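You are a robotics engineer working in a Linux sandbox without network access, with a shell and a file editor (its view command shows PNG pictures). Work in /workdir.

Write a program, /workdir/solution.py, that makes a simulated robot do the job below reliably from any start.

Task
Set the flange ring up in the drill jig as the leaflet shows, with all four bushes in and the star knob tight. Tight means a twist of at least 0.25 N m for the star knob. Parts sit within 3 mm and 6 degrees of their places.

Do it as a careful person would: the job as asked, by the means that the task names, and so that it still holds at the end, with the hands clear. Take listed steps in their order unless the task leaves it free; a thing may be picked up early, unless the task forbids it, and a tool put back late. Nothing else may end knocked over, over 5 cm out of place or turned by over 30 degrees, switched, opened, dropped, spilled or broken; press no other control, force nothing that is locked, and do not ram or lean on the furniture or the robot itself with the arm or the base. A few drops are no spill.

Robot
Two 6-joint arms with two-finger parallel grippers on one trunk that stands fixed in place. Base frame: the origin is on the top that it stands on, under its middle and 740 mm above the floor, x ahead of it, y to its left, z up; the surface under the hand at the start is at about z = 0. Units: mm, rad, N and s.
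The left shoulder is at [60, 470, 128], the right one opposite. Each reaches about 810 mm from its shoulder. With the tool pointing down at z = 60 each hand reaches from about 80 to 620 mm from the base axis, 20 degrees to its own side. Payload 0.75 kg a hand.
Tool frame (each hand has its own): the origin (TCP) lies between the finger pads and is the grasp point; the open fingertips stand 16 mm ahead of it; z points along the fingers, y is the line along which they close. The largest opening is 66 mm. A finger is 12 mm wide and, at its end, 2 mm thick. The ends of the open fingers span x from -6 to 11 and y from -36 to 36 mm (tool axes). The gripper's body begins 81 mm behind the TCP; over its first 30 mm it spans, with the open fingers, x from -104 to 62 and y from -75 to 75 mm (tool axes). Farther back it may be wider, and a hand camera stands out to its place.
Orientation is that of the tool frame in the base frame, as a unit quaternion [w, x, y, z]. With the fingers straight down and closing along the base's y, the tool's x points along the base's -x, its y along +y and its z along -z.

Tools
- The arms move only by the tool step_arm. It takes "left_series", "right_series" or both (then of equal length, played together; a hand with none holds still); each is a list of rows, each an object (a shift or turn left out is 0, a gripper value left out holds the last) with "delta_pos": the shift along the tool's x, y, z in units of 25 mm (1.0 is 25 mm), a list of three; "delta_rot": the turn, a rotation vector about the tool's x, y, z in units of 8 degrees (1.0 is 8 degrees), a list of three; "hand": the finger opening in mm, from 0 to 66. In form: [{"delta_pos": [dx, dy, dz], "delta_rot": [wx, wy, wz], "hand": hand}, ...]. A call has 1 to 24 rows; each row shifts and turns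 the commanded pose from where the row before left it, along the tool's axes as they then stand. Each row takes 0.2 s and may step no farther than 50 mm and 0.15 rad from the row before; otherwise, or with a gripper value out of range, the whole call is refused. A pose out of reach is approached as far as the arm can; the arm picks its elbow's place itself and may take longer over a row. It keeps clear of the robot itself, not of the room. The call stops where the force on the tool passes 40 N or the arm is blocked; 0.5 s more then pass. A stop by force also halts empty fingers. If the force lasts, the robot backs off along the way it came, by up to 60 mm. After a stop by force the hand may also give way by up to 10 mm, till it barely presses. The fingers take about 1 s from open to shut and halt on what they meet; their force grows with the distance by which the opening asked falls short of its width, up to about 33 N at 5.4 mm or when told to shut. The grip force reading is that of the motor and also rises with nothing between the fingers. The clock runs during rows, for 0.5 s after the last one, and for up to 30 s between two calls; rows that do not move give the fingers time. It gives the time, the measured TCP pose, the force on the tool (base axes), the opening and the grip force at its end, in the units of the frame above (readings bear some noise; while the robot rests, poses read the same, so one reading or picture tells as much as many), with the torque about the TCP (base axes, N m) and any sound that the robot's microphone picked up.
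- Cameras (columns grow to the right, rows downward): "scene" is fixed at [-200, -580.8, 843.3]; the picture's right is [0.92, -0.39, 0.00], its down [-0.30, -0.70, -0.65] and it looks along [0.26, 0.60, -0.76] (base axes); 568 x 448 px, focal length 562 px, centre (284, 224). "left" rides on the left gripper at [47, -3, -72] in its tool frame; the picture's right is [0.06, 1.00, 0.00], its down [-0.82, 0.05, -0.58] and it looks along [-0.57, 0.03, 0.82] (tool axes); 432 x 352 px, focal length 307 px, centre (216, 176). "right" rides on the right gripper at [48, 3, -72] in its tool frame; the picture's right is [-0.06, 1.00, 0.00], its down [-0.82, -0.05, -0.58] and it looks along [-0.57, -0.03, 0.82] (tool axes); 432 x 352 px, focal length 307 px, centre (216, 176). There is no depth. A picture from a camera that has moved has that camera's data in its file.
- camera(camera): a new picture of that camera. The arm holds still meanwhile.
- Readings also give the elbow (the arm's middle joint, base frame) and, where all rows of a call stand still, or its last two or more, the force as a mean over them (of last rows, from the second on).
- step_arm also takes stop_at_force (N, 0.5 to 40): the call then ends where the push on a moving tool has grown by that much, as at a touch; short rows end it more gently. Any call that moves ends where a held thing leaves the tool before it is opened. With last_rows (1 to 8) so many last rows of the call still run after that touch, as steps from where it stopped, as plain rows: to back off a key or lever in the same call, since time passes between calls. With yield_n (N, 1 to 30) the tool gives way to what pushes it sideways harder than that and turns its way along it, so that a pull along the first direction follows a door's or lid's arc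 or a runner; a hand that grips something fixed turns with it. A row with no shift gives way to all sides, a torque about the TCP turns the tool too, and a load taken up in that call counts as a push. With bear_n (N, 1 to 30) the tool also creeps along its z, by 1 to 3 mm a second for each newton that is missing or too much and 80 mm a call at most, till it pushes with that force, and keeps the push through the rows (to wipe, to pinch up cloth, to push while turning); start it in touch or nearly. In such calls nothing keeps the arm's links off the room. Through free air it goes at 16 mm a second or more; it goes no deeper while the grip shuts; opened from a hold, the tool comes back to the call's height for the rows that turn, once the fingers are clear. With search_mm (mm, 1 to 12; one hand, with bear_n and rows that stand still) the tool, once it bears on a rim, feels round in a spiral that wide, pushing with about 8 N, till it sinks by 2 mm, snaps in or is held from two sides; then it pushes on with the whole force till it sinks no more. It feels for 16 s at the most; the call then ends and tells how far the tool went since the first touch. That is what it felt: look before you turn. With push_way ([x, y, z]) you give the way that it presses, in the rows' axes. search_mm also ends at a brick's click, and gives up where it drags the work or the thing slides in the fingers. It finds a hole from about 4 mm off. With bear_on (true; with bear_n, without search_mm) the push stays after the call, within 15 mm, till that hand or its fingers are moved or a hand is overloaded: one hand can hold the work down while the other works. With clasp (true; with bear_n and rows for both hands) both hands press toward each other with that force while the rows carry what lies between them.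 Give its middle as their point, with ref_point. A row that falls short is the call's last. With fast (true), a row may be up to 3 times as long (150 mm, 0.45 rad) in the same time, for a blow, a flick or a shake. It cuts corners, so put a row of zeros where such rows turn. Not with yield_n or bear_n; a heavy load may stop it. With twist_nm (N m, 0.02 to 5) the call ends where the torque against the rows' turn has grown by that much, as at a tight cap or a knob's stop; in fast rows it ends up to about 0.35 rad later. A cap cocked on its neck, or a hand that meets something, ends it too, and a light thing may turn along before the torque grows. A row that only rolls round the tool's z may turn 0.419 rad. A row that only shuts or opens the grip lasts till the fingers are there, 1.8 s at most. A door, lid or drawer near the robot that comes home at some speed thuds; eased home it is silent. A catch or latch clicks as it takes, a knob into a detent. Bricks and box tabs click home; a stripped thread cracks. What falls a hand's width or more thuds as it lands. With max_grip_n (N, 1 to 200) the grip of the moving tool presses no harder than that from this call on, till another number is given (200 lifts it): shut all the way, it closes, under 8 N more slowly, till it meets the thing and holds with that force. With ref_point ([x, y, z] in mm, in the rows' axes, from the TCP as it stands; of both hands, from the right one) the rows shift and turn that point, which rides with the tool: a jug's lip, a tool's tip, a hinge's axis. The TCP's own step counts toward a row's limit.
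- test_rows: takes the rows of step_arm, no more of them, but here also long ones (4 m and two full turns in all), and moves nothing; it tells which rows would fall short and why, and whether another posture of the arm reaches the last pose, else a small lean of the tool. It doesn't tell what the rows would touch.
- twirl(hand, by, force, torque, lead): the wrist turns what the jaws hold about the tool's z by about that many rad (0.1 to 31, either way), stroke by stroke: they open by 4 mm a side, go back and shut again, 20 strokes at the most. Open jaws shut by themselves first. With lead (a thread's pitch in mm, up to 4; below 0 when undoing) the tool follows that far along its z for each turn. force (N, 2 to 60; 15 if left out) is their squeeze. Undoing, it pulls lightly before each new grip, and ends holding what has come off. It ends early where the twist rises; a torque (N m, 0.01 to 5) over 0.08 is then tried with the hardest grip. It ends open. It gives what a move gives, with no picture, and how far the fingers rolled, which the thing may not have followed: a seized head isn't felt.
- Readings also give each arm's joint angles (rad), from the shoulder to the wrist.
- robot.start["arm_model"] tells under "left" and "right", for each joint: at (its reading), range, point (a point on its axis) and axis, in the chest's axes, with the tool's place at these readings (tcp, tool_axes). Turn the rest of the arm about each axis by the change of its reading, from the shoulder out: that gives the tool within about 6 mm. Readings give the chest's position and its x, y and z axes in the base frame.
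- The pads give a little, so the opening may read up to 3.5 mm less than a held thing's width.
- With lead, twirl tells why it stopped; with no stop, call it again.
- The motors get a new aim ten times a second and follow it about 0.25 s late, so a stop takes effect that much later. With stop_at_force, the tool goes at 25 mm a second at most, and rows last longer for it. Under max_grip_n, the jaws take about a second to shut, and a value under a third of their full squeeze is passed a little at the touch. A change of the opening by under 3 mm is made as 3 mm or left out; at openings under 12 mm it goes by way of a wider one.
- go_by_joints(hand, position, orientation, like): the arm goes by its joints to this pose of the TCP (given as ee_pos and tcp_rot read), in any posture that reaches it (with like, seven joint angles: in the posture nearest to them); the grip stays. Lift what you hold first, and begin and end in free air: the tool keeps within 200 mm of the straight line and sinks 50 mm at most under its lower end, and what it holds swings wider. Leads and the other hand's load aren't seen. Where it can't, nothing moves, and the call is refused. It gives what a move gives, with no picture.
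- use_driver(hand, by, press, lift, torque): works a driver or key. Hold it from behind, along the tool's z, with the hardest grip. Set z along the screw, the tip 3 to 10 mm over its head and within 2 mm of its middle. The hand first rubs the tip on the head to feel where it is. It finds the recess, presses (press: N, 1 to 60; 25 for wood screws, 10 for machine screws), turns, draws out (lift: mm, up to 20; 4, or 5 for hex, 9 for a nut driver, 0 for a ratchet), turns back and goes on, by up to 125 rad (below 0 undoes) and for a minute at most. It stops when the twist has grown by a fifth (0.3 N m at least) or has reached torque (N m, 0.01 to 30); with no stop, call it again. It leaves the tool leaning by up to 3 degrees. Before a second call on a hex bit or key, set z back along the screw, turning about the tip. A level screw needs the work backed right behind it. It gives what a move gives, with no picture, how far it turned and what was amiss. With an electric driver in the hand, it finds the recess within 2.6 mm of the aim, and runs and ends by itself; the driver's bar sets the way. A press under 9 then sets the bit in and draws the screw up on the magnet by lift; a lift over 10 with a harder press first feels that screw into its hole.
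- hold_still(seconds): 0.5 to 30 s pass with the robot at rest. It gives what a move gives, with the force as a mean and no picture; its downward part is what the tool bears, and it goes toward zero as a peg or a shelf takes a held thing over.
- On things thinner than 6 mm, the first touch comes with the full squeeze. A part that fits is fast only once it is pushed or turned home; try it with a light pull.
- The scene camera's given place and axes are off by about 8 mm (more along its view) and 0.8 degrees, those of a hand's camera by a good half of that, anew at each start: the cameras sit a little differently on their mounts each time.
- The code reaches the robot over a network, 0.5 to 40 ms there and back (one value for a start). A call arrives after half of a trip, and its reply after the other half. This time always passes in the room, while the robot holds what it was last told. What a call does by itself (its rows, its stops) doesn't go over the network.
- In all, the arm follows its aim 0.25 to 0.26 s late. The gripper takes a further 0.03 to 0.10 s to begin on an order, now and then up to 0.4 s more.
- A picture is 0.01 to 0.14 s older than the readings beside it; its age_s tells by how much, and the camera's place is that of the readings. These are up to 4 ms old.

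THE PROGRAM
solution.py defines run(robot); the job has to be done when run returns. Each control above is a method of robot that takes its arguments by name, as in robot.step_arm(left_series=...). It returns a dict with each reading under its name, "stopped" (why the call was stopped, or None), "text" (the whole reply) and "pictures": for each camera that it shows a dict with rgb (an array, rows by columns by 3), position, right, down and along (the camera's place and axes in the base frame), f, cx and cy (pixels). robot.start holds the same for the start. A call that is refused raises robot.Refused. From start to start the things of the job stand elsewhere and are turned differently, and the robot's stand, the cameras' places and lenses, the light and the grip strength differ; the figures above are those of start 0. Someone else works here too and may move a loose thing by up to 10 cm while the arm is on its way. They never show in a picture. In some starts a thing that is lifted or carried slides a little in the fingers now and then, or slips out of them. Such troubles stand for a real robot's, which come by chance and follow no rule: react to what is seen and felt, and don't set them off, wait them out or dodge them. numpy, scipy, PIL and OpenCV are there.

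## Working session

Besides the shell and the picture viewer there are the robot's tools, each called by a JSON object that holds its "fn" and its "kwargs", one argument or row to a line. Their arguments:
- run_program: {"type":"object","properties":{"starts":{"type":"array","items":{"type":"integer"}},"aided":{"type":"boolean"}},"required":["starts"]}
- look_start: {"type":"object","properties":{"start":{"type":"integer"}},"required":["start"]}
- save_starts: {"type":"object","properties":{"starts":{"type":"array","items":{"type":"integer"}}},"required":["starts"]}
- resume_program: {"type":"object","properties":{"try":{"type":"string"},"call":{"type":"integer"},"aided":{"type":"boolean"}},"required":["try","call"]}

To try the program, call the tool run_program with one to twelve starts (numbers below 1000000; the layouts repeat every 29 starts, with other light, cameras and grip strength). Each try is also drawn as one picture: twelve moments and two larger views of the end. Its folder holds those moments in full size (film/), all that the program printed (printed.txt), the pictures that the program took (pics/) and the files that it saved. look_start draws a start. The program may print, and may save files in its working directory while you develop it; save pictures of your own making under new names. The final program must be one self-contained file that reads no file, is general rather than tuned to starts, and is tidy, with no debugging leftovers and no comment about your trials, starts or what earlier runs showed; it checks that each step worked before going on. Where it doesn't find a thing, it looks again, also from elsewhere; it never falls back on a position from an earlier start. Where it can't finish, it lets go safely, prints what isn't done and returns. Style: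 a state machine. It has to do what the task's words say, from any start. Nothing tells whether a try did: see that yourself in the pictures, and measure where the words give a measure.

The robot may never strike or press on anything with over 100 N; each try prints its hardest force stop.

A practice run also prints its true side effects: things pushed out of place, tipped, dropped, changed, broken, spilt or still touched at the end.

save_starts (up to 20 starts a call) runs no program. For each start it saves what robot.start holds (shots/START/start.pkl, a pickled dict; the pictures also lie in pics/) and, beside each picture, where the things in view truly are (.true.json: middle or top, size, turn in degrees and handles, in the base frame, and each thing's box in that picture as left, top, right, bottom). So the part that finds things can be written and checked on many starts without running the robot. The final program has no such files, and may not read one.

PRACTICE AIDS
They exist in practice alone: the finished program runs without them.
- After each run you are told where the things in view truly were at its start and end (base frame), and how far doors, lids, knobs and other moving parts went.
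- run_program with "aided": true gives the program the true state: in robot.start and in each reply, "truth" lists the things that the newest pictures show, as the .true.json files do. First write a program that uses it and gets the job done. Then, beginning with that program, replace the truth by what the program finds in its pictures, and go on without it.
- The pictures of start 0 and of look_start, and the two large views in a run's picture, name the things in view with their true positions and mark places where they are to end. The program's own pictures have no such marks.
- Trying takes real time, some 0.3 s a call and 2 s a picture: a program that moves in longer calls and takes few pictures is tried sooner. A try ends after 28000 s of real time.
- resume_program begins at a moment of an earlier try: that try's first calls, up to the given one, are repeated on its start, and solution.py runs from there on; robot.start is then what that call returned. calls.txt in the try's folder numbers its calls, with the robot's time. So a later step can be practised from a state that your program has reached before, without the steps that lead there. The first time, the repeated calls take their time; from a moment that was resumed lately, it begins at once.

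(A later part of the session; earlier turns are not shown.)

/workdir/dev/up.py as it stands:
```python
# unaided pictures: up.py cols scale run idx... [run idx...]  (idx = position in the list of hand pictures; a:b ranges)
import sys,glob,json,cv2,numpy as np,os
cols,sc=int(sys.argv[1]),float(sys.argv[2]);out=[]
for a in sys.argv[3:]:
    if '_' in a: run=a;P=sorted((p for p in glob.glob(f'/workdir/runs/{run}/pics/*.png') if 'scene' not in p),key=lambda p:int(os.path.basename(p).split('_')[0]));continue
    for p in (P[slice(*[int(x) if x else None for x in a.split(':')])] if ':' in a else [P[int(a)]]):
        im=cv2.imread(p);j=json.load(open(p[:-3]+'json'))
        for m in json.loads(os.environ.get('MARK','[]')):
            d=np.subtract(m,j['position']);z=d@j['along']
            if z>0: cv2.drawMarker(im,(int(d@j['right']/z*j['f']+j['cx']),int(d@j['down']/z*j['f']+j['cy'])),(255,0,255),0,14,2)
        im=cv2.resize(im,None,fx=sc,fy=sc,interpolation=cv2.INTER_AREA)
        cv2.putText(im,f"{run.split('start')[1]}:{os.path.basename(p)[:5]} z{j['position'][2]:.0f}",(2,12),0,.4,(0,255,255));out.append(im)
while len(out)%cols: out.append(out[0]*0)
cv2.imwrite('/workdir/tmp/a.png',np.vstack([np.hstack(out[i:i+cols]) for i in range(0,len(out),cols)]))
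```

View /workdir/tmp/a.png

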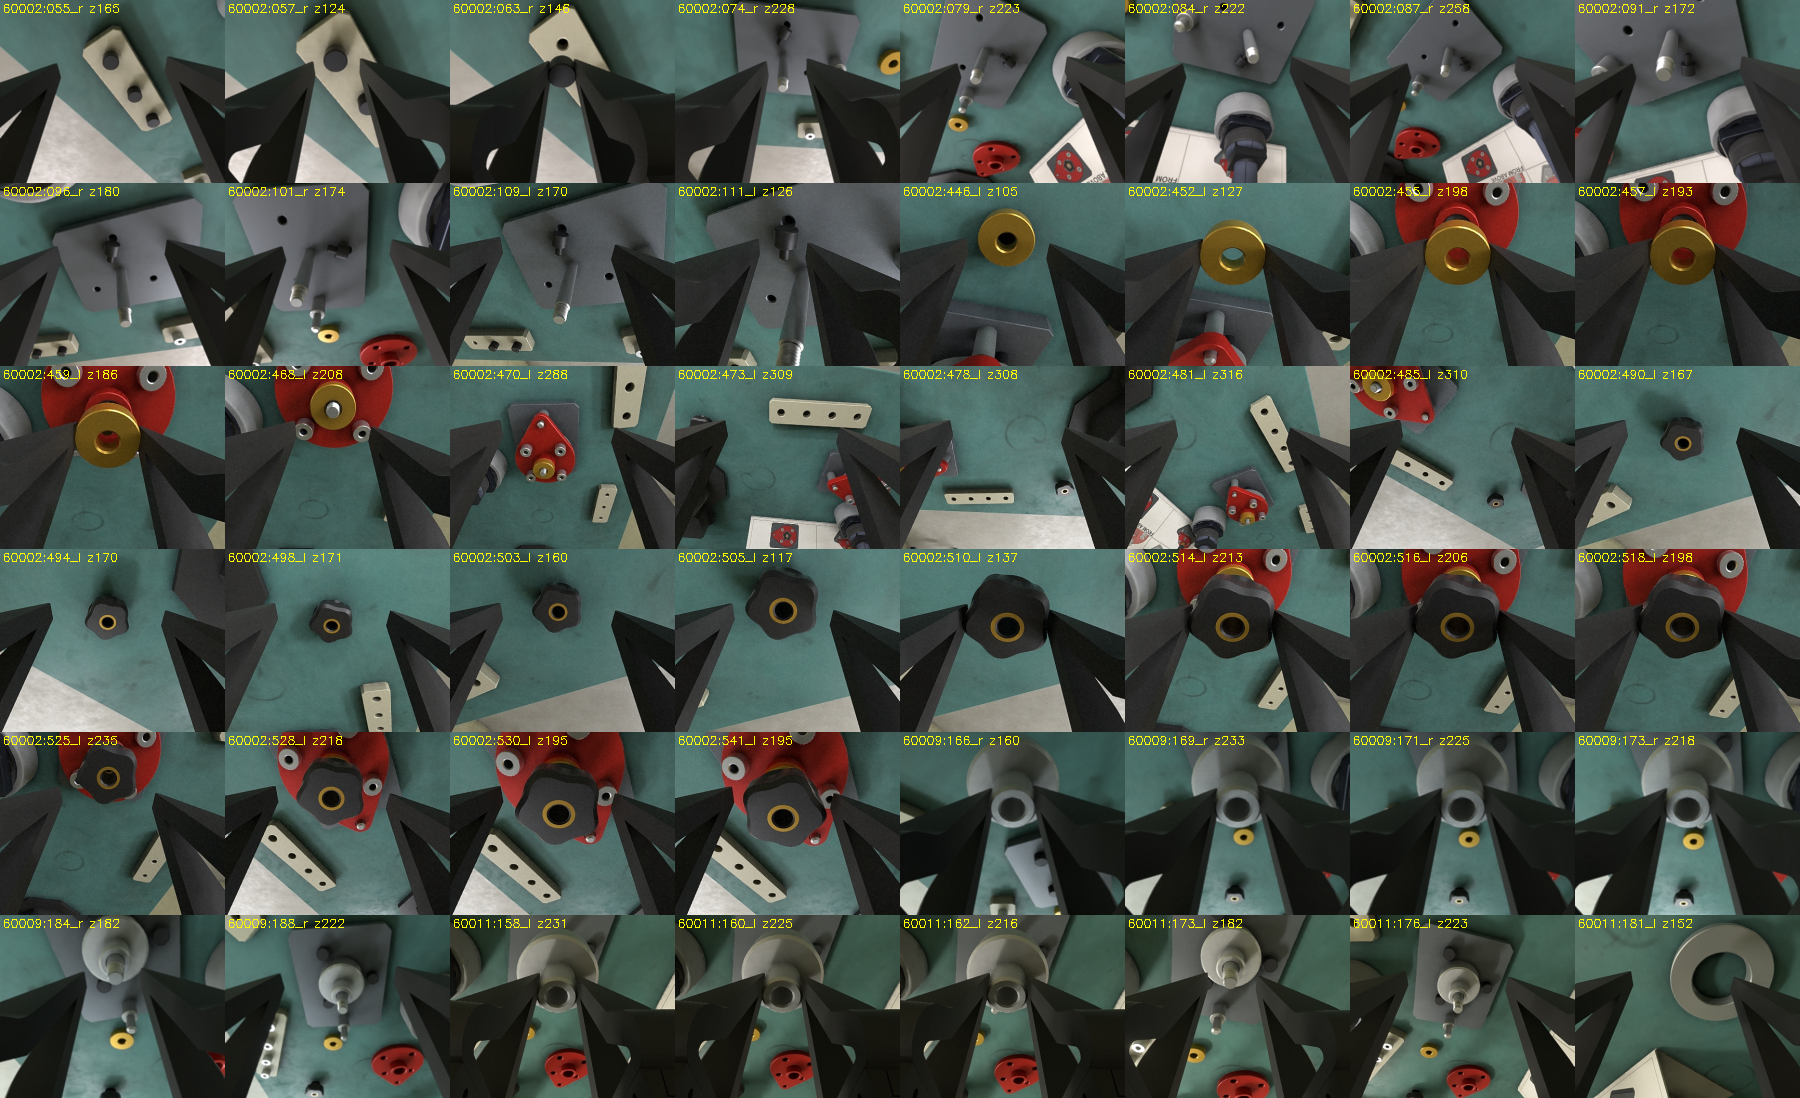

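```bash
cd /workdir; export OMP_NUM_THREADS=1; python3 dev/up.py 8 0.52 039_start60002 23:30 36 44 54 59 67 039_start60006 25 26 55 56 64 72 80 88 96 97 039_start60009 18 19 27 35 58 59 67 68 76 84 92 100 039_start60001 74 89 104; ls runs/039_start60000/pics | grep png | sed -n 34,44p; sed -n 170,205p runs/039_start60000/calls.txt
```

```text
138_right.png
144_right.png
146_right.png
159_right.png
162_right.png
166_right.png
170_right.png
173_right.png
177_right.png
182_right.png
188_right.png
170 301.3 s camera
171 302.7 s step_arm
172 302.8 s camera
173 304.1 s step_arm
174 306.3 s step_arm
175 308.0 s step_arm
176 310.0 s step_arm
177 311.5 s step_arm
178 312.3 s step_arm
179 313.6 s step_arm
180 315.6 s step_arm
181 315.6 s camera
182 317.8 s test_rows
183 318.0 s test_rows
184 323.1 s step_arm
185 323.2 s camera
186 325.1 s step_arm
187 325.2 s camera
188 326.9 s step_arm
189 328.0 s step_arm
190 329.2 s step_arm
191 330.5 s step_arm
192 332.7 s step_arm
193 332.7 s camera
194 333.0 s test_rows
195 338.4 s step_arm
196 339.3 s step_arm
197 339.4 s camera
198 342.8 s step_arm
199 342.8 s camera
200 344.2 s step_arm
201 344.3 s camera
202 345.7 s step_arm
203 346.8 s step_arm
204 348.6 s step_arm
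205 349.3 s step_arm
```

View /workdir/tmp/a.png

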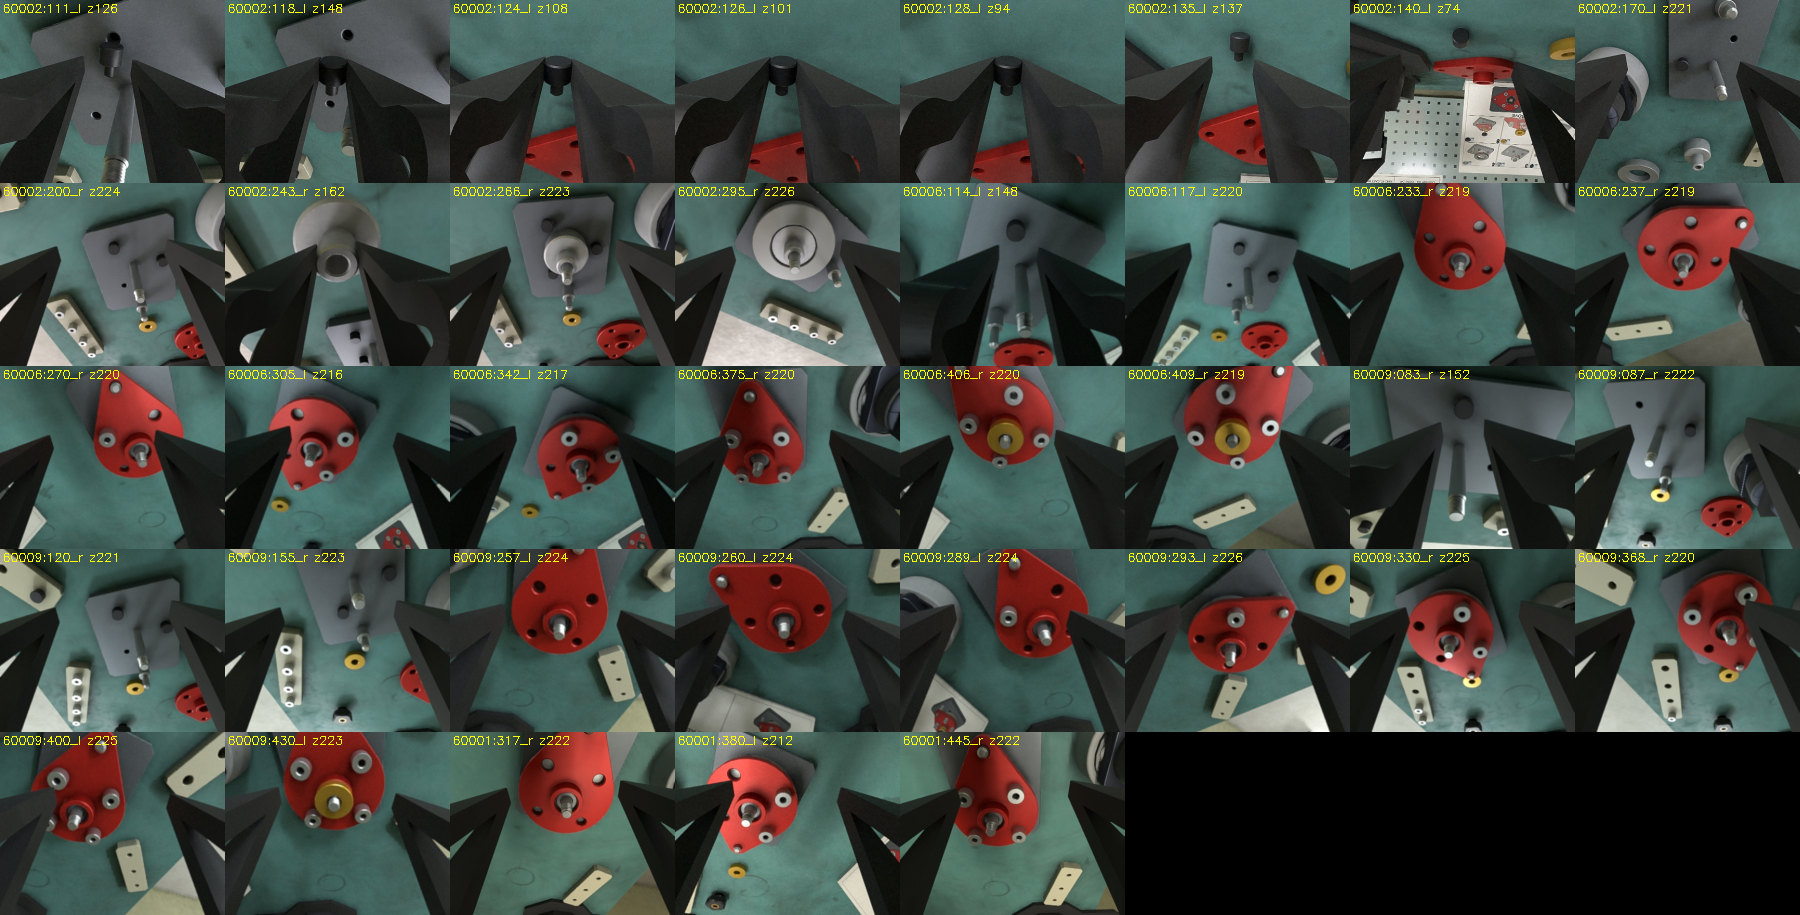

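```bash
cd /workdir; md5sum solution.py runs/039_*/solution.py | cut -c1-32 | sort | uniq -c; python3 -m py_compile solution.py && echo ok; wc -l solution.py; grep -nE "open\(|imread|imwrite|pickle|truth|np\.load|np\.save|print\(" solution.py; sed -n 1,25p solution.py
```

```text
     13 337f33db5da4c989ebd4d0ebcf16bead
ok
1951 solution.py
741:    """An arm with its camera, and the errors that lie between its readings and the truth."""
1947:        print("Not done: " + ", ".join(missing) if missing else "The flange ring is set up and the star knob is tight.")
"""Set the flange ring up in the drill jig, in the order of the leaflet.

Three rest buttons, centring boss, flange ring, bush plate, four drill bushes,
thrust collar and star knob go on one after the other, then the knob is
tightened. Outline models of the parts are fitted to the pictures; one Kalman
filter turns these fits into the places of the parts and into the errors of the
arms' readings. The job itself is the state machine in class Job.

Units: mm, rad, N. Poses are 4 x 4 matrices.
"""
import itertools
from collections import Counter
from contextlib import suppress
from dataclasses import dataclass
from functools import cache, cached_property

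import cv2
import numpy as np
from scipy.ndimage import gaussian_filter1d
from scipy.spatial.transform import Rotation

DEG = np.pi / 180


# ---------------------------------------------------------------- poses
```

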